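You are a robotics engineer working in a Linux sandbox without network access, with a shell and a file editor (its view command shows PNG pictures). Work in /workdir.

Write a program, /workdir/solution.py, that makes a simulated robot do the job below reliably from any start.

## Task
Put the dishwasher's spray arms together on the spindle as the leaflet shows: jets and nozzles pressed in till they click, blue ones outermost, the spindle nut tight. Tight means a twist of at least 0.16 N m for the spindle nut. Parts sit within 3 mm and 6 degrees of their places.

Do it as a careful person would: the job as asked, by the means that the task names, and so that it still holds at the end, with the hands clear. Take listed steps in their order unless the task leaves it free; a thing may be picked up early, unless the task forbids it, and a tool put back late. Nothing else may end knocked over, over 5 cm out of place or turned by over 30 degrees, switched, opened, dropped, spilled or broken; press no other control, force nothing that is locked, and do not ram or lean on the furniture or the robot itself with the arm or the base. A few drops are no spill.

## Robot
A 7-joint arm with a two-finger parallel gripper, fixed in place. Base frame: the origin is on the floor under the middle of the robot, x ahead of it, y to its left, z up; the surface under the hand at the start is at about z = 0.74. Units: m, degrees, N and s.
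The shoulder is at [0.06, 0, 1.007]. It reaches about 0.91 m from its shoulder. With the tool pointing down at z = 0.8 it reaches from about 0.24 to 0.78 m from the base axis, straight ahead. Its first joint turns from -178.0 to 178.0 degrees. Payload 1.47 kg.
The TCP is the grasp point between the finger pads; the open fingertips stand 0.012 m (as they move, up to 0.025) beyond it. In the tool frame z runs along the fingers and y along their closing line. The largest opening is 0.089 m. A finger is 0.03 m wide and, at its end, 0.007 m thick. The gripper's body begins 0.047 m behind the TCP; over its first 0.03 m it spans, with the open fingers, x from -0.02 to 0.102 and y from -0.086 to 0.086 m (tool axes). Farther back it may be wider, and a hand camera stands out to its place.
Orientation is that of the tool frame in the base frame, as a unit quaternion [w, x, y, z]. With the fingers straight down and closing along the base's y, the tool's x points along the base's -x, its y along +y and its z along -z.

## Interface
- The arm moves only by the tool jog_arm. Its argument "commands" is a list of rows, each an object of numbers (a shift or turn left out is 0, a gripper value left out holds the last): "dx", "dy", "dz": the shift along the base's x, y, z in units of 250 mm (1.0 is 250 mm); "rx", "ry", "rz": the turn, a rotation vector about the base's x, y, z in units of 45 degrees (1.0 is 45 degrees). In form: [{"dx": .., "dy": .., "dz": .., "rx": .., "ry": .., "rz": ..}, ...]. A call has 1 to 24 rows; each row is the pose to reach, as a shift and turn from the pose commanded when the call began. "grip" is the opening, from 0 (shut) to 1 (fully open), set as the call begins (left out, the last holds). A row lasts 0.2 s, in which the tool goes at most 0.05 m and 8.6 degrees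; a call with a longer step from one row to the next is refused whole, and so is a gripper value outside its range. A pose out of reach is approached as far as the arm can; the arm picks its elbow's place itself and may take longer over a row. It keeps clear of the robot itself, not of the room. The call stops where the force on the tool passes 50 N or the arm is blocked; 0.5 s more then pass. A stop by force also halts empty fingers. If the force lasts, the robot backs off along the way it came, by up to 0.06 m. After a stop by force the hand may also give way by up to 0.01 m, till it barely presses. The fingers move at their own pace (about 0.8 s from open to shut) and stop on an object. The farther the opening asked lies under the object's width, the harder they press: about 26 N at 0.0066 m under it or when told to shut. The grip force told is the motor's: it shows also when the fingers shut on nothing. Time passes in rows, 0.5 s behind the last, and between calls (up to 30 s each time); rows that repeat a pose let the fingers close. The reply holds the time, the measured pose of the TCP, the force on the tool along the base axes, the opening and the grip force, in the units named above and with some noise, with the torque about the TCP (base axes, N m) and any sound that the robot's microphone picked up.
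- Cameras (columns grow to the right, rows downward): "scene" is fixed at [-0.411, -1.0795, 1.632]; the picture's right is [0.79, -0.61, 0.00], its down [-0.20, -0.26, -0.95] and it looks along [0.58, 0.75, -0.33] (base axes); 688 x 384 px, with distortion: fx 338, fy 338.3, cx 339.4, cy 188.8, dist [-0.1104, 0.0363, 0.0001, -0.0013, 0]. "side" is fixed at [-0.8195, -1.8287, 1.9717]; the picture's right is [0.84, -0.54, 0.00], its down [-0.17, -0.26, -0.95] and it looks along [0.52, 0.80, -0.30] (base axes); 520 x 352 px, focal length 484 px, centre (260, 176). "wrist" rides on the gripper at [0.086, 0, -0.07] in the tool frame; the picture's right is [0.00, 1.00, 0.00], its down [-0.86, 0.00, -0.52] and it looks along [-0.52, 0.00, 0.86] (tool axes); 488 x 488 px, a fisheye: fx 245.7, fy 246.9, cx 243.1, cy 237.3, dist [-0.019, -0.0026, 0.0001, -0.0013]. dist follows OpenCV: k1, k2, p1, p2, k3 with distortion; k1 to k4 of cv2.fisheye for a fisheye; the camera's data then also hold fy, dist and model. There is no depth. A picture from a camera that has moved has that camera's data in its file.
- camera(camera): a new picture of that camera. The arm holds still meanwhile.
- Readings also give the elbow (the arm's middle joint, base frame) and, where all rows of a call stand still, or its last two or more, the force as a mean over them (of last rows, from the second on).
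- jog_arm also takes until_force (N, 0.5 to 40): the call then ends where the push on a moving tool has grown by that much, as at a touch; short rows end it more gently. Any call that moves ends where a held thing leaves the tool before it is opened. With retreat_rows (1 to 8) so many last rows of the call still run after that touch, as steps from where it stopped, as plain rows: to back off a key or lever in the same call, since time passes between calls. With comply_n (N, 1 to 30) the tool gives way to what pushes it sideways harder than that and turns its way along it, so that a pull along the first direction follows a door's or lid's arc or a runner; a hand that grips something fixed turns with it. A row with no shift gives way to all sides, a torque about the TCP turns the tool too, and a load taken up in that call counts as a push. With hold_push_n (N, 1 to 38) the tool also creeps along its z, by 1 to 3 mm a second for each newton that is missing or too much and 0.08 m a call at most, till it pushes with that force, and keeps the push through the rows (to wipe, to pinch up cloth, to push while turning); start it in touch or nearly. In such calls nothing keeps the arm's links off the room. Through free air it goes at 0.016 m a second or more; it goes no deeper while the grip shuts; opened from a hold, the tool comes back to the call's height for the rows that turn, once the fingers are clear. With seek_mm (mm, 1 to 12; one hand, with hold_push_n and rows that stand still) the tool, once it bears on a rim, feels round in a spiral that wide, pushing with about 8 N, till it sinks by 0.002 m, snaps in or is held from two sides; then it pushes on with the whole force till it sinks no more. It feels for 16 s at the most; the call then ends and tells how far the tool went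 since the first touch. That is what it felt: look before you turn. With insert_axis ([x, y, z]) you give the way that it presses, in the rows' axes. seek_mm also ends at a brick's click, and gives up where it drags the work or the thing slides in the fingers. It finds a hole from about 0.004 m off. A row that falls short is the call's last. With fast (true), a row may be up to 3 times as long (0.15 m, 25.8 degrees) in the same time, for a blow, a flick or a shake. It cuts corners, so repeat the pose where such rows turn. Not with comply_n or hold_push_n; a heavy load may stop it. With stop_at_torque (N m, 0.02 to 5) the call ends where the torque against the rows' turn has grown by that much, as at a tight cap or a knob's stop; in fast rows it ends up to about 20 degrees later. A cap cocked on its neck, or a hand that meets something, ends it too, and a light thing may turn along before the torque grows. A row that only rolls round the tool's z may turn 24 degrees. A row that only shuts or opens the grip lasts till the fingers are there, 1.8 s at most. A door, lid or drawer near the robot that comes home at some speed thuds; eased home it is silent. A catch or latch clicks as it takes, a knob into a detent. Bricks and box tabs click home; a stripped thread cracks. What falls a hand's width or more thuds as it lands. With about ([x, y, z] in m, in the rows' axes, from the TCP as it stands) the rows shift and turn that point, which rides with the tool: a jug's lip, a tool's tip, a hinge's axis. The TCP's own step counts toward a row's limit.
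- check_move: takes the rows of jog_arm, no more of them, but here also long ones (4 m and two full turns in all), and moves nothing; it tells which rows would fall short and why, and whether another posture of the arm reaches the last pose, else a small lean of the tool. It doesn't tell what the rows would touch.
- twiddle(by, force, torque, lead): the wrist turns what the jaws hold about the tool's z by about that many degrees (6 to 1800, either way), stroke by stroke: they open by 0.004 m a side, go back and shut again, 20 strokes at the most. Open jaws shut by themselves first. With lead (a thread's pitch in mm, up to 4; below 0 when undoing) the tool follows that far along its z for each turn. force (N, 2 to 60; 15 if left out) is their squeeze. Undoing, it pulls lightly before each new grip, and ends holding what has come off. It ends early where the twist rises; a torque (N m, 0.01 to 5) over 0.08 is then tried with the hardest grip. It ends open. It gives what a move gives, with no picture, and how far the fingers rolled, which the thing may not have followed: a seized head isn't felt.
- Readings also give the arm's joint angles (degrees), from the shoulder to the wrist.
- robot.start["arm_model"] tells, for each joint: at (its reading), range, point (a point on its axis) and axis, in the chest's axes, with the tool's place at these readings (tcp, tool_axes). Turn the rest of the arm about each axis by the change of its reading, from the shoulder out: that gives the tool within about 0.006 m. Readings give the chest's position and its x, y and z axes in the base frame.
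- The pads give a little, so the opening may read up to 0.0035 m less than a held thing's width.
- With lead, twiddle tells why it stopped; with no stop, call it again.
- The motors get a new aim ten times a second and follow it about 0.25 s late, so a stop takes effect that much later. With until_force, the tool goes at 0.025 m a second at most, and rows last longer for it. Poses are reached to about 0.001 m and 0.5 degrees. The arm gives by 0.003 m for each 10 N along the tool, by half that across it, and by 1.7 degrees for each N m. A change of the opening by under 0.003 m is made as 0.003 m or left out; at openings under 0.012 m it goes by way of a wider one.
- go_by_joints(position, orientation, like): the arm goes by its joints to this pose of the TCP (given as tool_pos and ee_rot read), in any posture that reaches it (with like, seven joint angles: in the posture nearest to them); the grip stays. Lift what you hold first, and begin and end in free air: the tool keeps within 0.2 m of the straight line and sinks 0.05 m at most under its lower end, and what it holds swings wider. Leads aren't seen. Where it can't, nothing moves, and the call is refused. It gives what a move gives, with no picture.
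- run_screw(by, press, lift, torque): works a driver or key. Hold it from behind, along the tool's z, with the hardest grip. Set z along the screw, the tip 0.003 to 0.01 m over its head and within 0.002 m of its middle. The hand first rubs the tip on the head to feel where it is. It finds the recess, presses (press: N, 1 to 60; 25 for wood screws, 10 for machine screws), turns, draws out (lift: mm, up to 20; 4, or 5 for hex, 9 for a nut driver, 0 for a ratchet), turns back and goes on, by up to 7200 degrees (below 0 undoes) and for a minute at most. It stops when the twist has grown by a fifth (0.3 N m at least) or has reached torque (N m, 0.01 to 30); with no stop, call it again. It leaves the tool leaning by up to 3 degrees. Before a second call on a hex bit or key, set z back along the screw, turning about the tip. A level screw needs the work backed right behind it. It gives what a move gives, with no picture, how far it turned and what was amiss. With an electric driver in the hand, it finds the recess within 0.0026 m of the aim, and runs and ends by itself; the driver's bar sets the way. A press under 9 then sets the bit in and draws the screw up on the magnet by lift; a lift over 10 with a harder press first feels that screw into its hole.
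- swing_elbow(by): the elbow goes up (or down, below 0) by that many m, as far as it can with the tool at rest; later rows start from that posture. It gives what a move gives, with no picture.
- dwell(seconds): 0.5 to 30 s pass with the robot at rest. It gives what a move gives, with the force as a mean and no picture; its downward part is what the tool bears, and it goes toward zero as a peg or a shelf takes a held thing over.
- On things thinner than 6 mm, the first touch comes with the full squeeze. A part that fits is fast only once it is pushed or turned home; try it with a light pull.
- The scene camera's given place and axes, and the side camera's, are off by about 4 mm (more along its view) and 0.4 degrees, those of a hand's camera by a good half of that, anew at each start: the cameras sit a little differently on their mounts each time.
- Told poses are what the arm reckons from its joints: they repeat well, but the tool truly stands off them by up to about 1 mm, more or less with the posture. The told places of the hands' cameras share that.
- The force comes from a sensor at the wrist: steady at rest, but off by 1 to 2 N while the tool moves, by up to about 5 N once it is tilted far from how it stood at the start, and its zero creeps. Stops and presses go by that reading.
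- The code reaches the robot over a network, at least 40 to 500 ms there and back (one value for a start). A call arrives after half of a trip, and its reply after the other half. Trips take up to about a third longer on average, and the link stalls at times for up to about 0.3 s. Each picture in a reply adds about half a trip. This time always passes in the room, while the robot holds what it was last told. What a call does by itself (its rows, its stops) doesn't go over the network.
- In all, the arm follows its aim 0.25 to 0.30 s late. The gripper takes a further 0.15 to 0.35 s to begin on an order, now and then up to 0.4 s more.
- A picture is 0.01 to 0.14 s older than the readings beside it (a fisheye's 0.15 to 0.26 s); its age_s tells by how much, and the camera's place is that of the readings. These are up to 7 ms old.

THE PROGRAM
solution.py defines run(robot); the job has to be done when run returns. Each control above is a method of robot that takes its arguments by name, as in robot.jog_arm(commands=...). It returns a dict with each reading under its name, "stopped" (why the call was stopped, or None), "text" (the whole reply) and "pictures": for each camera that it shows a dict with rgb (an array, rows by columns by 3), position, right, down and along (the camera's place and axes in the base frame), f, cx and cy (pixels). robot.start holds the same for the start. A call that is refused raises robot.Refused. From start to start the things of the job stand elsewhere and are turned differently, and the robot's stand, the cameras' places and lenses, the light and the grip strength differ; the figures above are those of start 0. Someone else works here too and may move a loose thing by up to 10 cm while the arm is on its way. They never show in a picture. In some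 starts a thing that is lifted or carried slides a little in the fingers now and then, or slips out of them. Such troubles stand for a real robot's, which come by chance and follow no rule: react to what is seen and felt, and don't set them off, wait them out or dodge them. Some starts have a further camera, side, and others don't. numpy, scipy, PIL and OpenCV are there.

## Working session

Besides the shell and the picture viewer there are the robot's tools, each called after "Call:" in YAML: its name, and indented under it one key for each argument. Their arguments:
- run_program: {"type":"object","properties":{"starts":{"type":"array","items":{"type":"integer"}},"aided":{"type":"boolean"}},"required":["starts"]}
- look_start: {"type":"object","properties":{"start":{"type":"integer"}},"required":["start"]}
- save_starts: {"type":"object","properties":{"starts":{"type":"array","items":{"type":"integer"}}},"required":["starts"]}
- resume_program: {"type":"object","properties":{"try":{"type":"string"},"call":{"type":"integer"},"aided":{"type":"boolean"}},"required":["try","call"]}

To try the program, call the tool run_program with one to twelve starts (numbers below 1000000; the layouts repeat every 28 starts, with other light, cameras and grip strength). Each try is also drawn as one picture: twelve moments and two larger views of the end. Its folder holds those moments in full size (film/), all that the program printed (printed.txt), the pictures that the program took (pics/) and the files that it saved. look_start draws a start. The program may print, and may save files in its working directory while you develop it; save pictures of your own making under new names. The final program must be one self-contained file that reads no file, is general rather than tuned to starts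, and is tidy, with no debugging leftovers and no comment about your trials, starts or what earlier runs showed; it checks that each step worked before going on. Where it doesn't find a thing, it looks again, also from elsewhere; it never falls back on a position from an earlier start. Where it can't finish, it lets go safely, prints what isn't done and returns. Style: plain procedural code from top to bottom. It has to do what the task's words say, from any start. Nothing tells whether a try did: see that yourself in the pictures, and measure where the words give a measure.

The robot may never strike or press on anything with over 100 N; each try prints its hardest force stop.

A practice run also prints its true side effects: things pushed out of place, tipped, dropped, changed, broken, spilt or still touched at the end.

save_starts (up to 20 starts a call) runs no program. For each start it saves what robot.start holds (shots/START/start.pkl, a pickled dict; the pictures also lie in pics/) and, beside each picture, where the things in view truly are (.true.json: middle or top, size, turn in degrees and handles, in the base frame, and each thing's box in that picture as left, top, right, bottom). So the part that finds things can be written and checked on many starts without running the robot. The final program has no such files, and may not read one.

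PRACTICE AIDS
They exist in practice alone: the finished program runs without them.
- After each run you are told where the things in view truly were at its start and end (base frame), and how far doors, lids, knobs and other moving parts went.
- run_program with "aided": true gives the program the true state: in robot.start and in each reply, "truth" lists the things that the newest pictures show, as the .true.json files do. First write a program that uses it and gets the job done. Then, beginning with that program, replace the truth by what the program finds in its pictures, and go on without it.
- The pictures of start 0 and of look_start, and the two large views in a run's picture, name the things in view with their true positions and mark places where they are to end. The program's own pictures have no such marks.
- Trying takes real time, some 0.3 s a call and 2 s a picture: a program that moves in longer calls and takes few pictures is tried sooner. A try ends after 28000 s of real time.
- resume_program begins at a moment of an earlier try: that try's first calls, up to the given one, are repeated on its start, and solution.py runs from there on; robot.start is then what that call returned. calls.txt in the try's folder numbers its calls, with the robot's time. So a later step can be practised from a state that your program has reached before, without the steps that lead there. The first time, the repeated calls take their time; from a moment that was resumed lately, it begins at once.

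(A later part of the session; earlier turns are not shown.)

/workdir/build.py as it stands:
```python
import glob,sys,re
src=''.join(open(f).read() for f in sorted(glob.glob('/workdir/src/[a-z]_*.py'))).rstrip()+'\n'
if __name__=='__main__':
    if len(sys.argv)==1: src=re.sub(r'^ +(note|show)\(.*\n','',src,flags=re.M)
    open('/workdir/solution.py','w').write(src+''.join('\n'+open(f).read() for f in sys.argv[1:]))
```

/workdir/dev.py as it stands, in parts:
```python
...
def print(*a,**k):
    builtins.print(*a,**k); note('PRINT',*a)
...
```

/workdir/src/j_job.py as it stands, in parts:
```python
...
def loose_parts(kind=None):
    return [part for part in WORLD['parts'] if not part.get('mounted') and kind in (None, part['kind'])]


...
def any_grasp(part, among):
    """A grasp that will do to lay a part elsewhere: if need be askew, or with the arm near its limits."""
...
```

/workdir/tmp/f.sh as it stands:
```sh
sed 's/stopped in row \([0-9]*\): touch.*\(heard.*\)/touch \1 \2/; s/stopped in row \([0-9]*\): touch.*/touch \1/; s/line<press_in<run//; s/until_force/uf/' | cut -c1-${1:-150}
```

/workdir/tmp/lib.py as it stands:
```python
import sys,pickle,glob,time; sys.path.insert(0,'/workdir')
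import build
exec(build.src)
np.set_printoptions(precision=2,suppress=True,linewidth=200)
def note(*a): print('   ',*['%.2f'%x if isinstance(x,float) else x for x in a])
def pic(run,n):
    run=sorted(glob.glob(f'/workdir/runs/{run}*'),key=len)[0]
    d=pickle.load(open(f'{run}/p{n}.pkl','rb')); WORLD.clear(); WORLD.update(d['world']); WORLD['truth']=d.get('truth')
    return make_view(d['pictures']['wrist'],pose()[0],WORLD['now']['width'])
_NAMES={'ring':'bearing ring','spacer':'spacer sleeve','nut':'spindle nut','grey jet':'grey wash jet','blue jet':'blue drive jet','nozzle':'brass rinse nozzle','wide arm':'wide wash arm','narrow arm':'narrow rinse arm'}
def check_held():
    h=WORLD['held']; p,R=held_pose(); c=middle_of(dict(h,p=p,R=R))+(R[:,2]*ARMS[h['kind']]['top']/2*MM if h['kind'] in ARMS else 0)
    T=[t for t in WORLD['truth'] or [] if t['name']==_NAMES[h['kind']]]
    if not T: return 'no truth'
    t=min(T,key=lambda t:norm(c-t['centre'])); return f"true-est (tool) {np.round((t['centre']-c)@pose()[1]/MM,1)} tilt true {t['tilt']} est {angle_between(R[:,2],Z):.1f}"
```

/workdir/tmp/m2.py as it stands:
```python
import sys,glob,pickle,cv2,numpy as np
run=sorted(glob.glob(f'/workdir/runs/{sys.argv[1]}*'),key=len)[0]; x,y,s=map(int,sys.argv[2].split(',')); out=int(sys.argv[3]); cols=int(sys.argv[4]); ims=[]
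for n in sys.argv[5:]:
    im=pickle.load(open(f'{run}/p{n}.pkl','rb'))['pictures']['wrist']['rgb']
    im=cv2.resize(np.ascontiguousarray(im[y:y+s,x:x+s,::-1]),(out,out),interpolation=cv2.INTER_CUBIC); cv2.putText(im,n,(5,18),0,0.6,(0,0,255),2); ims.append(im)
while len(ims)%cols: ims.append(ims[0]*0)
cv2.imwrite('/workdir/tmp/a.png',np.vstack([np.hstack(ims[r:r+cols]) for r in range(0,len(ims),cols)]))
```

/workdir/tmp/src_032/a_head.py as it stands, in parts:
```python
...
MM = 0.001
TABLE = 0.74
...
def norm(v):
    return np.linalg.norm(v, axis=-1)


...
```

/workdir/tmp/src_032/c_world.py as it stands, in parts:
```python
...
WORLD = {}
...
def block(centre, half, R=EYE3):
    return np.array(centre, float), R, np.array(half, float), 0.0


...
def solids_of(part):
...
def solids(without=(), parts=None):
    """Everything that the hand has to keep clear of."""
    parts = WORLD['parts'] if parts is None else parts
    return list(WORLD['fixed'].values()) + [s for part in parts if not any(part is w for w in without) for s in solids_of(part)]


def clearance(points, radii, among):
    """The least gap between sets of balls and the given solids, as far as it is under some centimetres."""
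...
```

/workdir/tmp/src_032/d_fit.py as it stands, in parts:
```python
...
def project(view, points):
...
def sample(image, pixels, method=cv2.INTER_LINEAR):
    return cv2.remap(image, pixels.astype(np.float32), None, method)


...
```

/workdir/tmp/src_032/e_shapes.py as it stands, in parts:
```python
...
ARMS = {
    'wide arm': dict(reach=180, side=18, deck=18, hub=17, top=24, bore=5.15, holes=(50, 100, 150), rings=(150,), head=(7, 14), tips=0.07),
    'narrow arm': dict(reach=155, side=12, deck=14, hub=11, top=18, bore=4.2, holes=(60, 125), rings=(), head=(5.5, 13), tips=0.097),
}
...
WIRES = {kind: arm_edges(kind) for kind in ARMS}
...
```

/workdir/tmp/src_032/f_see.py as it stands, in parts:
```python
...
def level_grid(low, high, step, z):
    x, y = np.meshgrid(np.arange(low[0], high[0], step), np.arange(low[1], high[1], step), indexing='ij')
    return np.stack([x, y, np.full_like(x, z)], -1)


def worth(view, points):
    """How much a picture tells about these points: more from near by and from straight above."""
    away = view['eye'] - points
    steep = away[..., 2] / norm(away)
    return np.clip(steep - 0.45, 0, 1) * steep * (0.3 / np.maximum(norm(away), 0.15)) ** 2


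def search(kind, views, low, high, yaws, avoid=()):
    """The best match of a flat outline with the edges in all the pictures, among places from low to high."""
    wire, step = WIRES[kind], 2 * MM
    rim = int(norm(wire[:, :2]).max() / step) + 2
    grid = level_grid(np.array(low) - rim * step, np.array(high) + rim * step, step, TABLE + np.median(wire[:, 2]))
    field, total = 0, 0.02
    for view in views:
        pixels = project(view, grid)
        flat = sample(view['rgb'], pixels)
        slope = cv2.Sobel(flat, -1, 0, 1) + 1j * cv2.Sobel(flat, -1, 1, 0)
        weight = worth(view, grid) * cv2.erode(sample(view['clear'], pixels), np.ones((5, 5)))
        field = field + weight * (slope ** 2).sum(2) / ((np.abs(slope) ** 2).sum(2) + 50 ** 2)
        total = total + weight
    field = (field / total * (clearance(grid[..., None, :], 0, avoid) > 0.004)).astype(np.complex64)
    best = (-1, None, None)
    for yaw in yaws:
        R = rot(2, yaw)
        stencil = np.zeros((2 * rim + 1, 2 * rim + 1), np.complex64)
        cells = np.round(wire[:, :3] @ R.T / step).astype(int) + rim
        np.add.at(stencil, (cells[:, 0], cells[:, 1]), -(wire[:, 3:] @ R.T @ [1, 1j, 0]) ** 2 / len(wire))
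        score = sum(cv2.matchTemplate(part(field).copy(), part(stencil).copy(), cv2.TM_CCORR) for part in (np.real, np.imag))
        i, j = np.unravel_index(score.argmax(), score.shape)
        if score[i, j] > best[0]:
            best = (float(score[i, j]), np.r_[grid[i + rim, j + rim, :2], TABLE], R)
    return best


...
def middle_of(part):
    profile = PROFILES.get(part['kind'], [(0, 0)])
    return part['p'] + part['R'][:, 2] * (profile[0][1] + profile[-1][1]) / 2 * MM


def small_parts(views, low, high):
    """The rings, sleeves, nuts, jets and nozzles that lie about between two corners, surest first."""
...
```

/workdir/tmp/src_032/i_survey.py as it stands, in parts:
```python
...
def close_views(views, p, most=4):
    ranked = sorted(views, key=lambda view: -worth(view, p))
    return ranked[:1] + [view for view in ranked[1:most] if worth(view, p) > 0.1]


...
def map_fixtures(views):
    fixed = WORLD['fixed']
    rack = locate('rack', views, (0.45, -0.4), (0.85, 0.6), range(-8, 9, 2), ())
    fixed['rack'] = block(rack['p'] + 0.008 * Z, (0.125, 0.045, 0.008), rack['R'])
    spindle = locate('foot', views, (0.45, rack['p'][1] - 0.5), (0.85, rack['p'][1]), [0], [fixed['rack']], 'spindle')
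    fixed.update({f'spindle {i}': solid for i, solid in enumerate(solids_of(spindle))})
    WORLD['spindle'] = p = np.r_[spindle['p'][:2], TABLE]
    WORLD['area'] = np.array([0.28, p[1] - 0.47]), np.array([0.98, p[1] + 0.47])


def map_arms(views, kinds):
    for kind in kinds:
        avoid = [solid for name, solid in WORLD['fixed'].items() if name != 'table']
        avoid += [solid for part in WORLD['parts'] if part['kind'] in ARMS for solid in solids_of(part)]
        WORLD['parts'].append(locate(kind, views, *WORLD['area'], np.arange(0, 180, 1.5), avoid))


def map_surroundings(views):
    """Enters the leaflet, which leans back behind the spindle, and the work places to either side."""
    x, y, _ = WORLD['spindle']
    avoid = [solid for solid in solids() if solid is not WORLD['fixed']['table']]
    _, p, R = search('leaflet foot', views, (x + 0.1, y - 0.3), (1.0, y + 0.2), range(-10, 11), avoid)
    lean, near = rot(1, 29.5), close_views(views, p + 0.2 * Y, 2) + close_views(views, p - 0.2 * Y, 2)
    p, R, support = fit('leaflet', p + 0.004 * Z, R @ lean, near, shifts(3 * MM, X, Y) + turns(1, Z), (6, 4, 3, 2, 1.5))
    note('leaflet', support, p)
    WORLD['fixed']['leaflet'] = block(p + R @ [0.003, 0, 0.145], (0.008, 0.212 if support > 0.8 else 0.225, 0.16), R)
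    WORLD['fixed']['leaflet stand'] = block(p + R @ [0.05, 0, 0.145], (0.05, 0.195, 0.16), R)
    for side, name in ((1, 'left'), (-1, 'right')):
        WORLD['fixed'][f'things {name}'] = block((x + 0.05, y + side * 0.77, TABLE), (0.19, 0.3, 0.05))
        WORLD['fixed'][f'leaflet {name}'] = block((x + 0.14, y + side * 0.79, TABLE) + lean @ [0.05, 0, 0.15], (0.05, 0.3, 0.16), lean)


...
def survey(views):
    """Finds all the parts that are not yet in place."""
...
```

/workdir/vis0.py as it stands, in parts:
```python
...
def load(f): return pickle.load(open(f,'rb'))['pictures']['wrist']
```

```bash
cd /workdir; sed -n '143,154p;191,227p;321,351p' runs/032_start15/log.txt | tmp/f.sh 170; sed -n 143,155p runs/032_start15/log.txt | grep PIC
```

```text
    TAKE grey jet [ 702.69 -161.46  749.23] axis [0.96 0.26 0.01] tool [ 0.  0. -1.] total 5.83 False
94 218s line<travel<take  [ 636.4 -103.   940.2] e[ 0.3 -0.   0.2] F[0.1, -0.4, 0.5] w25.6  
95 221s by_joints<travel<take  [ 497.  -265.4  885.9] e[-0.1  0.4  0.2] F[-0.5, -0.4, 2.0] w25.6   q[ 30.  28. -38. 130. -84.  64. -94.]
96 224s by_joints<travel<take  [ 648.9 -141.9  999.9] e[ 0.1  0.8 -0.1] F[0.1, -0.1, 0.1] w25.6   q[-10.  27.  -4.  76.   2.  77. -30.]
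97 226s line<travel<take  [ 716.2 -157.6  825.3] e[-0.6  0.  -0.7] F[0.2, -0.1, 0.0] w25.6  
98 PIC look<take<fetch cpu 56
99 228s line<take<fetch  [ 716.4 -157.4  800.4] e[-0.4  0.2 -0.6] F[0.2, -0.1, 0.2] w25.6  
100 231s line<take<fetch {'uf': 5} [ 717.  -158.   766.2] e[ 0.2 -0.4  0.2] F[0.1, -0.2, 0.3] w25.6  
101 PIC look<take<fetch cpu 56
    beside 0.23 [-1.42  0.26 -0.75] 5.49
102 233s line<take<fetch  [ 716.5 -158.   826.9] e[-0.5  0.   0.7] F[0.3, 0.2, 0.3] w25.6  
103 PIC look<take<fetch cpu 56
    TAKE grey jet [ 702.69 -161.46  749.23] axis [0.96 0.26 0.01] tool [-0.03  0.1  -0.99] total 4.75 False
127 286s line<travel<take  [ 633.6 -204.9 1059.6] e[-0.2  0.1 -0.4] F[0.4, 0.0, 0.5] w25.6  
128 288s by_joints<travel<take  [ 745.4 -143.9  958.4] e[ 0.3 -0.6 -0.2] F[0.5, -0.4, 0.4] w25.6   q[-51.  42.  30.  94.  90.  58. 141.]
129 290s by_joints<travel<take  [ 741.6 -148.2  912.9] e[-0.5 -0.4 -0.8] F[1.0, -0.1, -0.5] w25.6   q[-28.  49.  -0.  68.  60.  74. 141.]
130 292s by_joints<travel<take  [ 717.7 -159.2  899.2] e[ 0.4  0.3 -0.8] F[0.4, 0.0, 0.5] w25.6   q[ -5.  54. -23.  49.  24.  83. 142.]
131 294s line<travel<take  [ 716.6 -159.3  827.1] e[-0.7  0.2 -0.6] F[0.5, 0.0, 0.0] w25.6  
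132 PIC look<take<move_aside cpu 66
    no room
    TAKE grey jet [ 702.47 -160.29  748.93] axis [ 0.99  0.12 -0.01] tool [-0.02  0.21 -0.98] total 7.01 False
133 298s grip<take<move_aside  [ 716.8 -159.5  827.6] e[-0.5 -0.  -0.1] F[0.5, 0.0, 0.2] w31.6  
134 299s line<travel<take  [ 716.6 -159.8  860.7] e[-0.2 -0.3  0.7] F[0.0, -0.2, 0.2] w31.6  
135 301s by_joints<travel<take  [ 717.3 -162.9  859.8] e[-0.2 -0.  -0.2] F[0.1, 0.0, 0.1] w31.6   q[ -4.  59. -30.  49.  36.  84. 144.]
136 302s line<travel<take  [ 717.2 -163.   828.5] e[-0.3 -0.1 -0.7] F[0.3, 0.1, 0.1] w31.6  
137 PIC look<take<move_aside cpu 69
138 304s line<take<move_aside  [ 716.7 -163.1  803.6] e[-0.3  0.4 -0.6] F[0.3, -0.1, 0.0] w31.6  
139 306s line<take<move_aside {'uf': 5} [ 717.4 -163.6  769.5] e[ 0.4 -0.1  0.3] F[-0.1, 0.1, 0.4] w31.6  
140 PIC look<take<move_aside cpu 69
    beside 0.00 [ 0.24  0.   -0.34] 0.91
141 308s line<take<move_aside  [ 717.2 -163.9  830.1] e[-0.2 -0.3  0.6] F[0.2, -0.1, 0.7] w31.6  
142 PIC look<take<move_aside cpu 69
    TAKE grey jet [ 703.61 -159.76  748.89] axis [ 1.    0.07 -0.02] tool [ 0.19  0.22 -0.96] total 8.99 False
143 313s grip<take<move_aside  [ 717.1 -163.6  829.4] e[-0.3  0.  -0.1] F[0.4, -0.1, 0.2] w24.4  
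144 315s line<travel<take  [ 717.4 -163.3  860.6] e[0.3 0.3 0.6] F[-0.1, 0.1, 0.2] w24.4  
145 319s by_joints<travel<take  [ 714.  -164.1  900.6] e[ 0.2 -0.2  0.6] F[0.2, 0.0, -0.1] w24.4   q[-19.  39.  -0.  75.  18.  60. -30.]
146 321s line<travel<take  [ 713.4 -163.8  832. ] e[-0.4  0.1  0.2] F[0.4, 0.2, -0.3] w24.4  
147 PIC look<take<move_aside cpu 73
148 323s line<take<move_aside  [ 713.4 -163.9  806.6] e[-0.4  0.  -0.2] F[0.4, -0.1, -0.1] w24.4  
149 325s line<take<move_aside {'uf': 5} [ 713.8 -164.   771.8] e[ 0.  -0.1  0. ] F[0.4, 0.0, 0.2] w24.4  
150 PIC look<take<move_aside cpu 73
    beside 0.23 [ 0.61 -0.25  0.51] 1.47
151 327s line<take<move_aside  [ 713.9 -164.5  832.2] e[ 0.1 -0.5  0.4] F[0.0, 0.3, 0.1] w24.4  
152 PIC look<take<move_aside cpu 73
153 337s line<travel<look_at_arms  [ 713.5 -164.8  940.4] e[-0.4 -0.3  0.4] F[0.1, 0.2, -0.2] w24.4  
154 339s by_joints<travel<look_at_arms  [ 556.4 -155.8  970.2] e[-0.1 -0.  -0.5] F[-0.1, -0.1, 0.4] w24.4   q[ 71.  -3. -89. 121.   2.  45. -19.]
155 341s grip<look_at_arms<move_aside  [ 556.8 -155.5  970.7] e[0.3 0.3 0. ] F[0.4, 0.2, 0.3] w88.8  
156 PIC look<look_at_arms<move_aside cpu 80
    arm wide arm 0.82 [-0.11  1.35  0.47] 92.18 [0.07 0.  ]
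    TAKE grey jet [ 702.2  -161.63  749.16] axis [0.96 0.29 0.01] tool [-0.11  0.07 -0.99] total 7.92 False
222 481s grip<take<fetch  [ 421.7 -420.2  938. ] e[ 0.4 -0.2  0.6] F[0.0, 0.0, 0.3] w24.4  
223 483s by_joints<travel<take  [ 675.4 -150.1  939.9] e[ 0.3 -0.8 -0.1] F[0.3, -0.2, 0.4] w24.4   q[-13.  43.  -3.  58.   4.  86. -33.]
224 485s line<travel<take  [ 718.5 -159.   829.8] e[ 0.  -0.1  0.8] F[0.1, 0.1, 0.7] w24.4  
225 PIC look<take<fetch cpu 108
226 487s line<take<fetch  [ 718.2 -159.   803.4] e[-0.3 -0.1 -0.6] F[0.1, 0.1, 0.0] w24.4  
227 489s line<take<fetch {'uf': 5} [ 718.4 -158.9  769.1] e[-0.1 -0.   0.1] F[0.2, 0.0, 0.8] w24.4  
228 PIC look<take<fetch cpu 109
    beside 0.26 [-2.49  0.94 -0.24] 8.50
229 491s line<take<fetch  [ 718.9 -158.6  829.4] e[0.5 0.3 0.3] F[0.0, -0.1, 0.7] w24.4  
230 PIC look<take<fetch cpu 109
    TAKE grey jet [ 702.2  -161.63  749.16] axis [0.96 0.29 0.01] tool [-0.14  0.17 -0.97] total 10.91 False
231 496s grip<take<move_aside  [ 719.  -158.7  829.5] e[0.6 0.2 0.4] F[-0.1, 0.0, 0.7] w31.6  
232 498s line<travel<take  [ 676.1 -149.4  940.3] e[ 0.3 -0.2  0.3] F[0.0, 0.0, 0.2] w31.6  
233 499s by_joints<travel<take  [ 667.3 -153.6  939.8] e[ 0.3  0.6 -0.2] F[0.0, -0.6, 0.2] w31.6   q[-20.  46.   6.  53.   3.  92. -33.]
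234 501s line<travel<take  [ 709.6 -163.4  831.2] e[-0.1  0.7  0.8] F[0.1, 0.1, 0.7] w31.6  
235 PIC look<take<move_aside cpu 112
236 503s line<take<move_aside  [ 710.  -163.6  805.9] e[0.3 0.5 0.5] F[0.3, -0.1, 0.4] w31.6  
237 506s line<take<move_aside {'uf': 5} [ 710.1 -164.   770.6] e[0.4 0.1 0.2] F[0.3, -0.3, 0.9] w31.6  
238 PIC look<take<move_aside cpu 112
    beside 0.20 [-0.43  0.22  0.99] 0.53
239 508s line<take<move_aside  [ 710.6 -164.   831.2] e[0.5 0.  0.6] F[0.1, 0.1, 0.7] w31.6  
240 PIC look<take<move_aside cpu 112
241 518s line<travel<look_at_arms  [ 668.5 -153.7  940.7] e[0.3 0.5 0.7] F[0.2, -0.1, 0.6] w31.6  
242 520s by_joints<travel<look_at_arms  [ 495.6 -165.4 1299.9] e[-0.1 -0.1 -0.2] F[-0.4, 0.0, 0.7] w31.6   q[ 34. -14. -32.  84. -36.  90.  -3.]
243 522s by_joints<travel<look_at_arms  [ 477.1 -254.3 1216. ] e[ 0.6 -0.2  0.2] F[-0.2, 0.2, 0.5] w31.6   q[ 58. -42. -52. 100. -52.  86.  10.]
244 524s by_joints<travel<look_at_arms  [ 556.5 -156.5  970.9] e[-0.  -0.7  0.2] F[0.2, 0.2, 0.2] w31.6   q[ 87. -71. -72. 115. -72.  83.  26.]
245 527s grip<look_at_arms<move_aside  [ 556.8 -155.4  970.8] e[0.3 0.4 0.1] F[-0.1, 0.1, 0.4] w88.3  
246 PIC look<look_at_arms<move_aside cpu 121
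    arm wide arm 0.81 [-0.98  1.26 -0.  ] 89.53 [ 0.12 -0.21]
    PRINT grey jet: the hand cannot get at the grey jet
98 PIC look<take<fetch cpu 56
101 PIC look<take<fetch cpu 56
103 PIC look<take<fetch cpu 56
```

```bash
cd /workdir; python3 tmp/m2.py 032_start15 150,180,200 500 2 98 101 132 140
```

```text
(no output)
```

View /workdir/tmp/a.png

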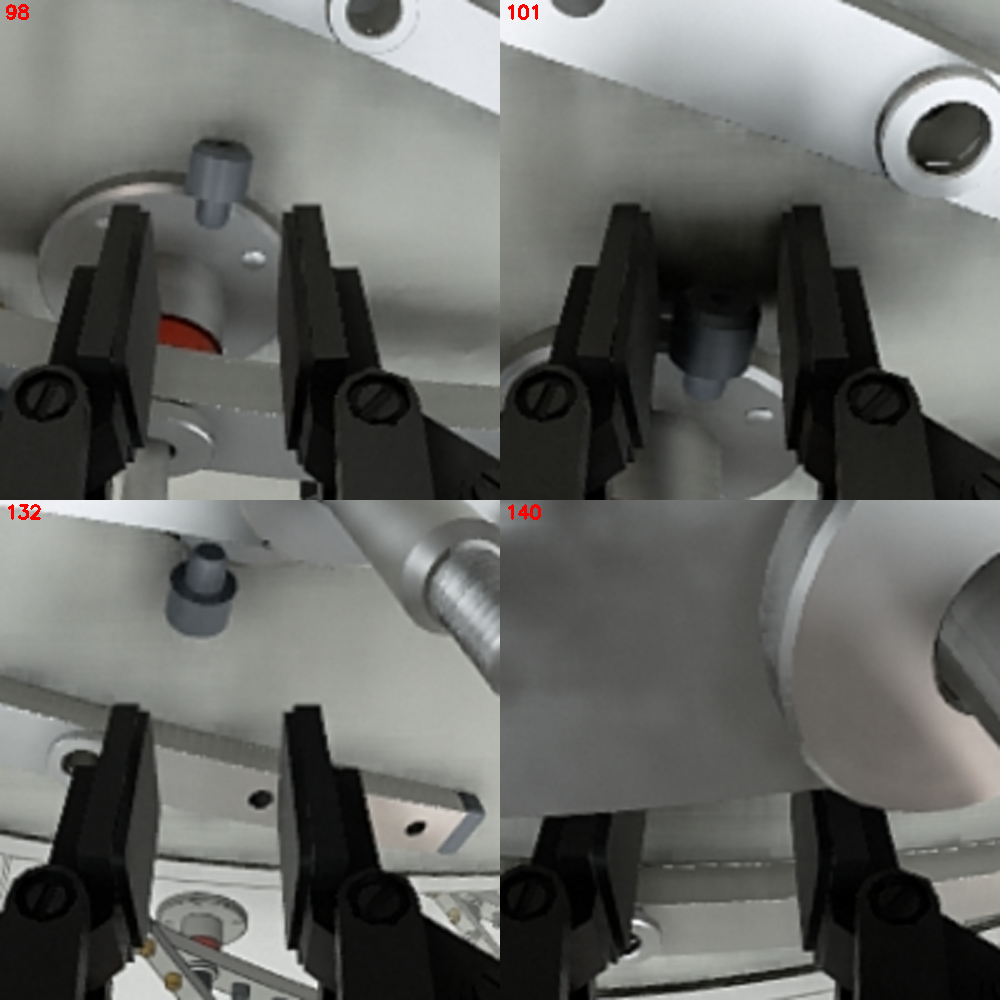

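```bash
cd /workdir; cat > tmp/t59.py <<'E'
import glob,pickle,collections,numpy as np,re
own=('bearing','wide wash','spacer sl','narrow rinse','blue drive','grey wash','brass rinse','spindle nut','spray arm leaf')
rows=collections.defaultdict(set); ext=[]
for run in sorted(glob.glob('runs/0[23]*_start*')):
    try: ns=[l.split()[0] for l in open(run+'/log.txt') if 'PIC look<scan' in l][:8]
    except: continue
    for n in ns:
        try: d=pickle.load(open(f'{run}/p{n}.pkl','rb'))
        except: continue
        s=d['world']['spindle']
        for t in d.get('truth') or []:
            c=np.array(t['centre'])
            if not t['name'].startswith(own):
                if abs(c[1]-s[1])<0.75: rows[(t['name'],tuple(t['size']))].add((round(c[0]-s[0],2),round(c[1]-s[1],2),round(s[0],2),int(run.split('start')[1])))
            elif 'leaf' not in t['name']: ext.append((c[0],c[1]-s[1],np.hypot(*c[:2])))
for k,v in rows.items():
    g=collections.defaultdict(list)
    for a in v: g[tuple(map(float,a[:3]))].append(a[3])
    print(k,{a:len(b) for a,b in g.items()})
ext=np.array(ext); print(ext.min(0),ext.max(0))
E
python3 tmp/t59.py | cut -c1-330; grep -n "PIC look<scan" runs/032_start14/log.txt | sed -n 17,24p;  grep -n "PIC look<scan" runs/032_start25/log.txt | sed -n 17,24p
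```

```text
('red knob', (0.038, 0.038, 0.029)) {(-0.1, 0.49, 0.65): 26, (-0.1, 0.49, 0.7): 2}
('lock collar', (0.047, 0.047, 0.017)) {(-0.1, 0.57, 0.65): 7}
('portion ring', (0.026, 0.026, 0.012)) {(-0.01, 0.49, 0.7): 1, (-0.01, 0.49, 0.65): 11}
('swivel spout', (0.084, 0.028, 0.031)) {(0.08, 0.53, 0.65): 3}
('clear cover', (0.26, 0.056, 0.006)) {(0.06, -0.62, 0.65): 23, (0.05, -0.62, 0.65): 1, (0.06, -0.62, 0.7): 2}
('axle rod', (0.262, 0.022, 0.022)) {(-0.15, -0.63, 0.7): 2, (-0.15, -0.63, 0.65): 22, (-0.14, -0.63, 0.65): 2}
[ 0.33       -0.39150828  0.34214617] [0.897      0.42213088 0.91613154]
331:231 PIC look<scan<take_stock cpu 81
333:233 PIC look<scan<take_stock cpu 81
335:235 PIC look<scan<take_stock cpu 81
337:237 PIC look<scan<take_stock cpu 81
339:239 PIC look<scan<take_stock cpu 81
341:241 PIC look<scan<take_stock cpu 81
343:243 PIC look<scan<take_stock cpu 81
345:245 PIC look<scan<take_stock cpu 81
611:436 PIC look<scan<take_stock cpu 96
613:438 PIC look<scan<take_stock cpu 96
615:440 PIC look<scan<take_stock cpu 96
617:442 PIC look<scan<take_stock cpu 96
619:444 PIC look<scan<take_stock cpu 96
621:446 PIC look<scan<take_stock cpu 96
623:448 PIC look<scan<take_stock cpu 96
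625:450 PIC look<scan<take_stock cpu 96
```

```bash
cd /workdir; python3 tmp/m2.py 032_start14 0,0,488 500 2 237 239 231 245; cp tmp/a.png tmp/b.png; python3 tmp/m2.py 032_start25 0,0,488 500 2 442 444; python3 -c "
import cv2,numpy as np
cv2.imwrite('tmp/a.png',np.vstack([cv2.imread('tmp/b.png'),cv2.imread('tmp/a.png')]))"
```

```text
(no output)
```

View /workdir/tmp/a.png

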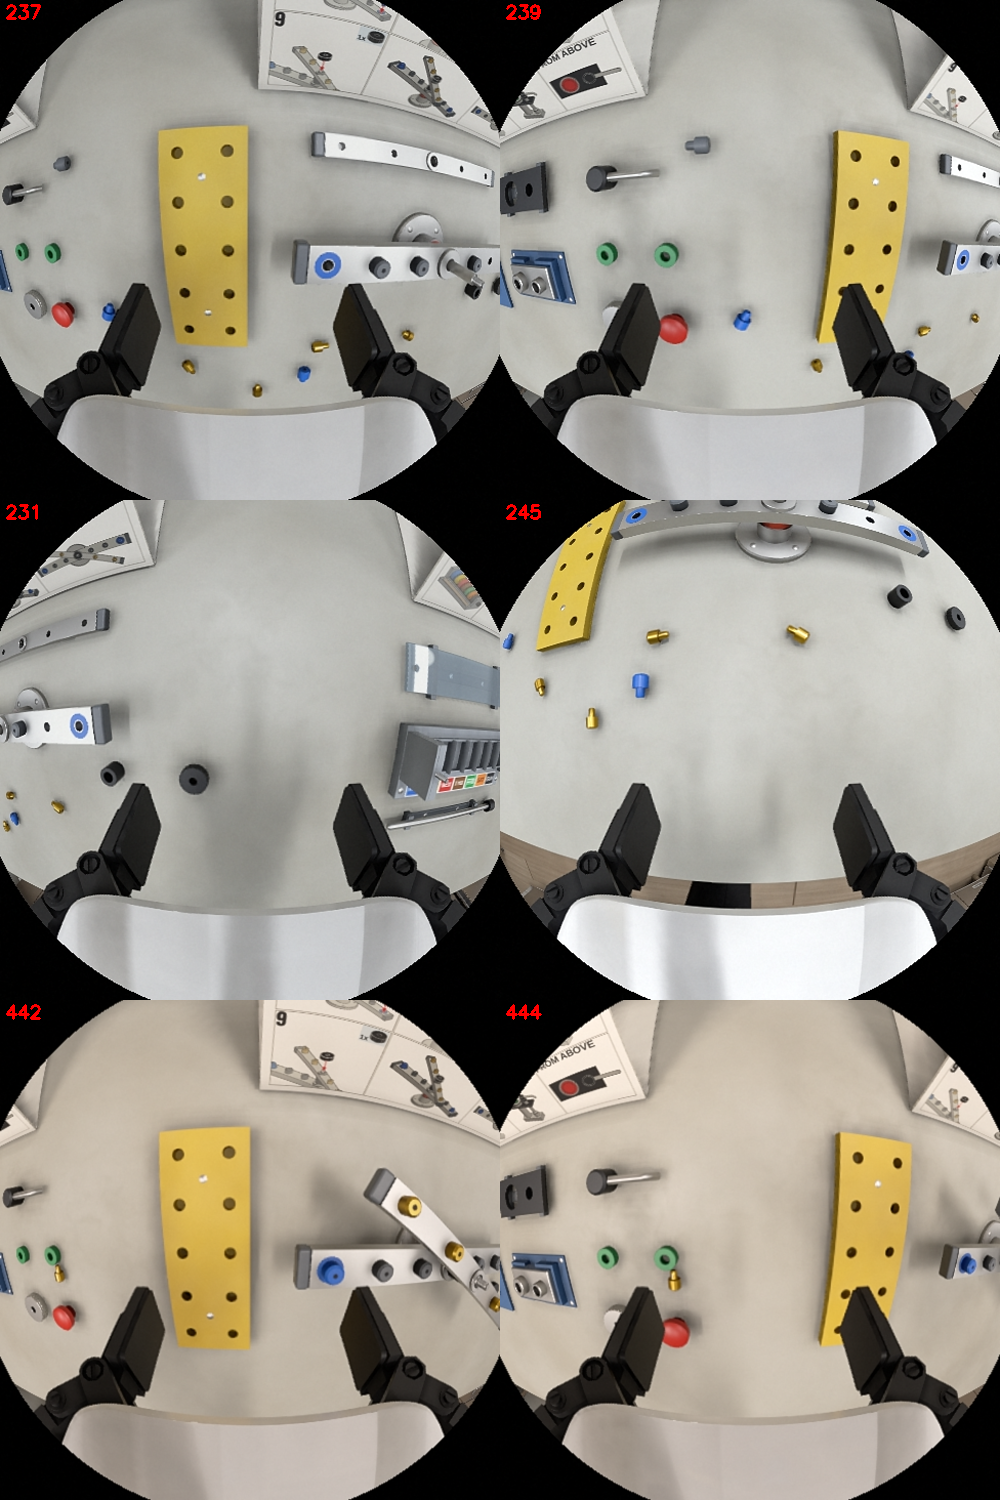

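```bash
cd /workdir; cat > tmp/t60.py <<'E'
exec(open('/workdir/tmp/lib.py').read())
def note(*a): pass
ims=[]
for run in sys.argv[1:]:
    ns=[l.split()[0] for l in open(f'runs/{run}/log.txt') if 'PIC look<scan' in l][:8]
    views=[pic(run,n) for n in ns]
    x,y,_=WORLD['spindle']; row_=[]
    for side in (1,-1):
        low,high=np.array([x-0.3,y+side*0.54-0.1]),np.array([x+0.14,y+side*0.54+0.1])
        grid=level_grid(low,high,2*MM,TABLE+0.005); field,total=0,1e-3; rgb=0
        for view in views:
            pixels=project(view,grid); flat=sample(view['rgb'],pixels)
            slope=(cv2.Sobel(flat,-1,0,1)**2+cv2.Sobel(flat,-1,1,0)**2).sum(2)
            weight=worth(view,grid)**2*cv2.erode(sample(view['clear'],pixels),np.ones((5,5)))
            field,total,rgb=field+weight*slope/(slope+50**2),total+weight,rgb+flat*weight[...,None]
        f=field/total
        row_+=[(rgb/total[...,None]).astype(np.uint8),np.dstack([f*255,f*255,(f>0.5)*255]).astype(np.uint8)]
        t=time.time(); print(run,side,[(p['kind'],round(p['merit'],2),np.round((middle_of(p)-WORLD['spindle'])[:2]/MM).tolist()) for p in small_parts(views,low,high)])
    ims.append(np.hstack([r[:220,:100][::-1,::-1] for r in row_]))
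while len(ims)%3: ims.append(ims[0]*0)
cv2.imwrite('tmp/a.png',np.vstack([np.hstack(ims[i:i+3]) for i in range(0,len(ims),3)])[...,::-1])
E
python3 tmp/t60.py 032_start{12,14,15,17,19,20,21,22,24,25,27,23}
```

```text
032_start12 1 [('spacer', 1.19, [82.0, 574.0]), ('ring', 1.06, [-99.0, 494.0]), ('nozzle', 0.86, [-12.0, 566.0]), ('nozzle', 0.76, [-6.0, 496.0])]
032_start12 -1 [('nut', 1.1, [-41.0, -624.0]), ('nut', 1.09, [-36.0, -590.0]), ('nozzle', 0.85, [-86.0, -570.0])]
032_start14 1 [('spacer', 1.19, [83.0, 569.0]), ('ring', 1.04, [-97.0, 493.0]), ('nozzle', 0.91, [-14.0, 564.0]), ('nozzle', 0.85, [-14.0, 494.0])]
032_start14 -1 [('nut', 1.14, [-45.0, -631.0]), ('nut', 1.12, [-41.0, -594.0]), ('nozzle', 0.9, [-88.0, -573.0]), ('grey jet', 0.64, [64.0, -499.0]), ('spacer', 0.56, [-29.0, -504.0])]
032_start15 1 [('spacer', 1.19, [82.0, 573.0]), ('ring', 1.08, [-96.0, 494.0]), ('nozzle', 0.91, [-10.0, 567.0]), ('nozzle', 0.86, [-13.0, 495.0])]
032_start15 -1 [('spacer', 1.08, [-45.0, -606.0]), ('grey jet', 0.92, [-147.0, -540.0]), ('grey jet', 0.92, [82.0, -533.0]), ('nozzle', 0.72, [-82.0, -573.0]), ('grey jet', 0.7, [32.0, -535.0])]
032_start17 1 [('spacer', 1.23, [81.0, 574.0]), ('ring', 1.07, [-99.0, 494.0]), ('nozzle', 0.82, [-13.0, 567.0]), ('nozzle', 0.79, [-10.0, 490.0])]
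032_start17 -1 [('nut', 1.04, [-37.0, -629.0]), ('nut', 0.97, [-35.0, -593.0]), ('nozzle', 0.87, [-87.0, -576.0]), ('spacer', 0.76, [-62.0, -501.0]), ('grey jet', 0.6, [63.0, -494.0])]
032_start19 1 [('grey jet', 1.03, [85.0, 577.0]), ('ring', 0.98, [-99.0, 492.0]), ('nozzle', 0.85, [-13.0, 564.0]), ('nozzle', 0.74, [-5.0, 491.0])]
032_start19 -1 [('nut', 1.13, [-52.0, -625.0]), ('nut', 1.1, [-55.0, -595.0]), ('nozzle', 0.85, [-88.0, -569.0]), ('grey jet', 0.63, [49.0, -501.0])]
032_start20 1 [('spacer', 1.16, [80.0, 572.0]), ('ring', 1.08, [-100.0, 492.0]), ('nozzle', 0.88, [-11.0, 567.0]), ('nozzle', 0.77, [-14.0, 493.0])]
032_start20 -1 [('nut', 1.14, [-52.0, -595.0]), ('nut', 1.14, [-39.0, -632.0]), ('nozzle', 0.76, [-85.0, -572.0]), ('grey jet', 0.64, [52.0, -501.0])]
032_start21 1 [('grey jet', 1.11, [85.0, 573.0]), ('ring', 0.99, [-99.0, 501.0]), ('nozzle', 0.76, [-14.0, 570.0]), ('nozzle', 0.67, [-9.0, 490.0])]
032_start21 -1 [('spacer', 1.12, [-45.0, -609.0]), ('grey jet', 0.86, [78.0, -530.0]), ('grey jet', 0.68, [28.0, -540.0]), ('nozzle', 0.65, [-86.0, -573.0]), ('spacer', 0.65, [-61.0, -504.0])]
032_start22 1 [('ring', 1.12, [-99.0, 492.0]), ('grey jet', 1.11, [85.0, 579.0]), ('nozzle', 0.82, [-9.0, 569.0]), ('nozzle', 0.74, [-7.0, 496.0])]
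032_start22 -1 [('nut', 1.25, [-46.0, -593.0]), ('nut', 1.21, [-46.0, -625.0]), ('grey jet', 0.81, [-146.0, -534.0]), ('nozzle', 0.77, [-87.0, -565.0])]
032_start24 1 [('spacer', 1.24, [83.0, 571.0]), ('ring', 1.01, [-98.0, 494.0]), ('nozzle', 0.87, [-3.0, 491.0]), ('nozzle', 0.84, [-5.0, 563.0])]
032_start24 -1 [('spacer', 1.16, [-43.0, -606.0]), ('spacer', 0.84, [76.0, -529.0]), ('grey jet', 0.76, [-91.0, -497.0]), ('nozzle', 0.71, [-83.0, -579.0]), ('grey jet', 0.63, [36.0, -537.0])]
032_start25 1 [('spacer', 1.16, [79.0, 572.0]), ('ring', 1.02, [-98.0, 495.0]), ('nozzle', 0.92, [-10.0, 564.0]), ('nozzle', 0.79, [-9.0, 495.0])]
032_start25 -1 [('nut', 1.16, [-54.0, -596.0]), ('nut', 1.11, [-54.0, -634.0]), ('nozzle', 0.85, [-83.0, -572.0]), ('grey jet', 0.68, [-90.0, -497.0]), ('grey jet', 0.59, [65.0, -499.0])]
032_start27 1 [('spacer', 1.16, [80.0, 571.0]), ('ring', 1.05, [-100.0, 494.0]), ('nozzle', 0.83, [-14.0, 564.0]), ('nozzle', 0.77, [-13.0, 494.0])]
032_start27 -1 [('nut', 1.11, [-43.0, -593.0]), ('nut', 1.07, [-43.0, -630.0]), ('nozzle', 0.86, [-85.0, -568.0]), ('grey jet', 0.76, [-92.0, -498.0])]
032_start23 1 [('spacer', 1.13, [79.0, 572.0]), ('ring', 1.0, [-98.0, 493.0]), ('nozzle', 0.87, [-15.0, 564.0]), ('nozzle', 0.77, [-8.0, 495.0])]
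032_start23 -1 [('nut', 1.08, [-42.0, -628.0]), ('nut', 1.08, [-36.0, -592.0]), ('nozzle', 0.81, [-82.0, -568.0]), ('grey jet', 0.77, [50.0, -502.0]), ('nut', 0.63, [-62.0, -505.0])]
```

View /workdir/tmp/a.png

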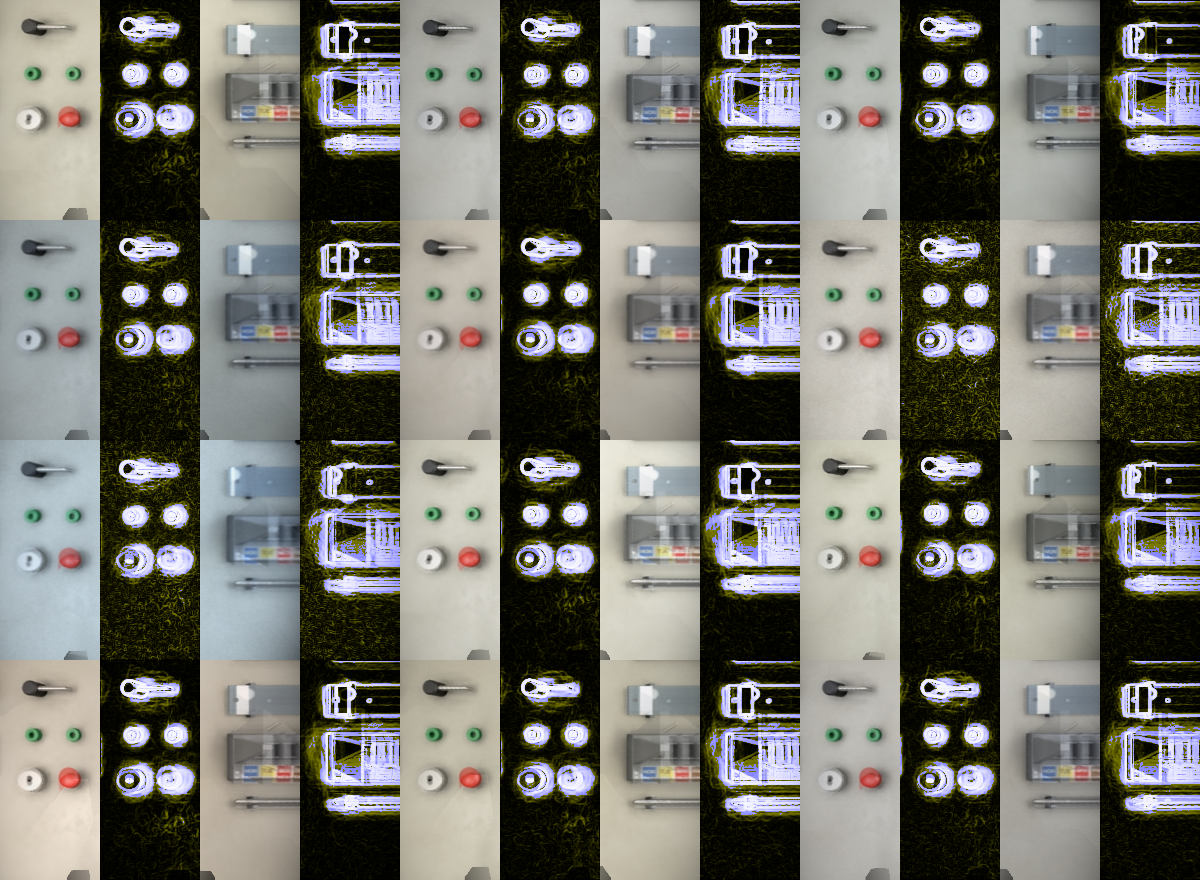

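```bash
cd /workdir; cat > tmp/ed.py <<'E'
def sub(f,a,b):
    f=f if '/' in f else __import__('glob').glob(f'/workdir/src/{f}_*.py')[0]
    s=open(f).read(); assert s.count(a)==1,(f,a,s.count(a)); open(f,'w').write(s.replace(a,b))
def between(f,a,b,new):
    f=__import__('glob').glob(f'/workdir/src/{f}_*.py')[0]
    s=open(f).read(); i=s.index(a); j=s.index(b,i); open(f,'w').write(s[:i]+new+s[j:])
E
python3 - <<'E'
exec(open('/workdir/tmp/ed.py').read())
between('f','def search(','    best = (-1, None, None)','''def edge_field(views, grid):
    """The edges that the pictures show on a level grid, each as a complex number: its strength and twice its direction."""
    field, total = 0, 0.02
    for view in views:
        pixels = project(view, grid)
        flat = sample(view['rgb'], pixels)
        slope = cv2.Sobel(flat, -1, 0, 1) + 1j * cv2.Sobel(flat, -1, 1, 0)
        weight = worth(view, grid) * cv2.erode(sample(view['clear'], pixels), np.ones((5, 5)))
        field = field + weight * (slope ** 2).sum(2) / ((np.abs(slope) ** 2).sum(2) + 50 ** 2)
        total = total + weight
    return field / total


def search(kind, views, low, high, yaws, avoid=()):
    """The best match of a flat outline with the edges in all the pictures, among places from low to high."""
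    wire, step = WIRES[kind], 2 * MM
    rim = int(norm(wire[:, :2]).max() / step) + 2
    grid = level_grid(np.array(low) - rim * step, np.array(high) + rim * step, step, TABLE + np.median(wire[:, 2]))
    field = (edge_field(views, grid) * (clearance(grid[..., None, :], 0, avoid) > 0.004)).astype(np.complex64)
''')
sub('i',"np.array([0.28, p[1] - 0.47]), np.array([0.98, p[1] + 0.47])","np.array([0.26, p[1] - 0.53]), np.array([1.0, p[1] + 0.53])")
sub('i',"""        WORLD['fixed'][f'things {name}'] = block((x + 0.05, y + side * 0.77, TABLE), (0.19, 0.3, 0.05))
""","""        WORLD['fixed'].update({f'thing {name} {i}': thing for i, thing in enumerate(strange_things(views, side))})
        WORLD['fixed'][f'things {name}'] = block((x + 0.05, y + side * 0.85, TABLE), (0.22, 0.25, 0.06))
""")
sub('i',"def map_surroundings(views):",'''def strange_things(views, side):
    """Blocks around whatever stands where the next work place begins, each taken to be as high as it is long."""
    middle = WORLD['spindle'] + [-0.05, side * 0.53, 0]
    grid = level_grid(middle - [0.2, 0.08, 0], middle + [0.2, 0.08, 0], 2 * MM, TABLE + 0.005)
    own = clearance(grid[..., None, :], 0, [solid for part in WORLD['parts'] for solid in solids_of(part)]) < 0.015
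    busy = ndimage.uniform_filter(np.abs(edge_field(close_views(views, middle, 2), grid)), 3) * ~own > 0.5
    labels, count = ndimage.label(ndimage.binary_fill_holes(busy))
    patches = [grid[labels == i + 1] for i in range(count)]
    return [block(np.r_[(patch.min(0) + patch.max(0))[:2] / 2, TABLE], np.r_[np.ptp(patch, axis=0)[:2] / 2, min(np.ptp(patch, axis=0).max(), 0.06)])
            for patch in patches if len(patch) > 30]


def map_surroundings(views):''')
E
cat > tmp/t61.py <<'E'
exec(open('/workdir/tmp/lib.py').read())
def note(*a): pass
ims=[]
for run in sys.argv[1:]:
    ns=[l.split()[0] for l in open(f'runs/{run}/log.txt') if 'PIC look<scan' in l][:8]
    views=[pic(run,n) for n in ns]
    map_fixtures(views); map_arms(views,list(ARMS))
    x,y,_=WORLD['spindle']; row_=[]
    for side in (1,-1):
        low,high=np.array([x-0.3,y+side*0.54-0.1]),np.array([x+0.14,y+side*0.54+0.1])
        grid=level_grid(low,high,2*MM,TABLE+0.005); total=1e-3; rgb=0
        for view in views:
            pixels=project(view,grid); flat=sample(view['rgb'],pixels)
            weight=worth(view,grid)**2*cv2.erode(sample(view['clear'],pixels),np.ones((5,5)))
            total,rgb=total+weight,rgb+flat*weight[...,None]
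        im=np.ascontiguousarray((rgb/total[...,None]).astype(np.uint8))
        for c,R,h,r in strange_things(views,side):
            a,b=((c-h)[:2]-low)/0.002,((c+h)[:2]-low)/0.002
            cv2.rectangle(im,(int(round(a[1])),int(round(a[0]))),(int(round(b[1])),int(round(b[0]))),(255,0,255),1)
        row_+=[im]
    ims.append(np.hstack([r[:220,:100][::-1,::-1] for r in row_]))
while len(ims)%6: ims.append(ims[0]*0)
cv2.imwrite('tmp/a.png',np.vstack([np.hstack(ims[i:i+6]) for i in range(0,len(ims),6)])[...,::-1])
E
python3 tmp/t61.py 032_start{12,14,15,17,19,20,21,22,24,25,27,23}
```

```text
(no output)
```

View /workdir/tmp/a.png

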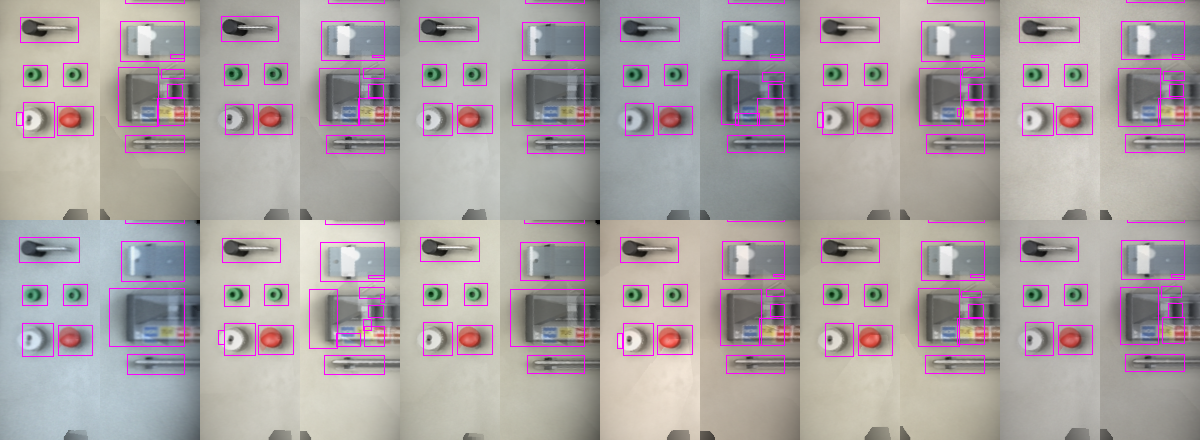

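```bash
cd /workdir; cat > tmp/t62.py <<'E'
exec(open('/workdir/tmp/lib.py').read())
def note(*a): pass
for run,firsts in (('032_start14',(8,16,25)),('032_start25',(8,16,26))):
    ns=[l.split()[0] for l in open(f'runs/{run}/log.txt') if 'PIC look<scan' in l]
    views=[pic(run,n) for n in ns[:8]]
    t=time.time(); survey(views); print(run,time.time()-t,len(loose_parts())); fixed=dict(WORLD['fixed']); area=WORLD['area']
    for a,b in ((8,16),(16,26)):
        views=[pic(run,n) for n in ns[a:b]]
        WORLD['fixed']=fixed; WORLD['area']=area
        survey(views)
        for part in loose_parts(WORLD['todo'][0]):
            print(ns[a],part['kind'],(middle_of(part)/MM).round(),round(part['merit'],2),part['R'][:,2])
            g=any_grasp(part,solids([part])); print('   ',g and (g['total'],g['skew'],g['R'][:,2],g['open'],g['width']))
            WORLD['test']=part; pickle.dump(dict(WORLD),open(f'tmp/w_{run}.pkl','wb'))
E
python3 tmp/t62.py
```

```text
032_start14 13.603289127349854 15
207 grey jet [808. 345. 749.] 1.54 [ 0.01 -1.   -0.01]
    (np.float64(1.853323621993856), True, array([ 0.43,  0.75, -0.5 ]), np.float64(0.038), np.float64(0.024))
231 grey jet [807. 345. 749.] 1.58 [ 0. -1. -0.]
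    (np.float64(1.8297231771017726), True, array([ 0.43,  0.75, -0.5 ]), np.float64(0.038), np.float64(0.024))
032_start25 14.294723749160767 15
```

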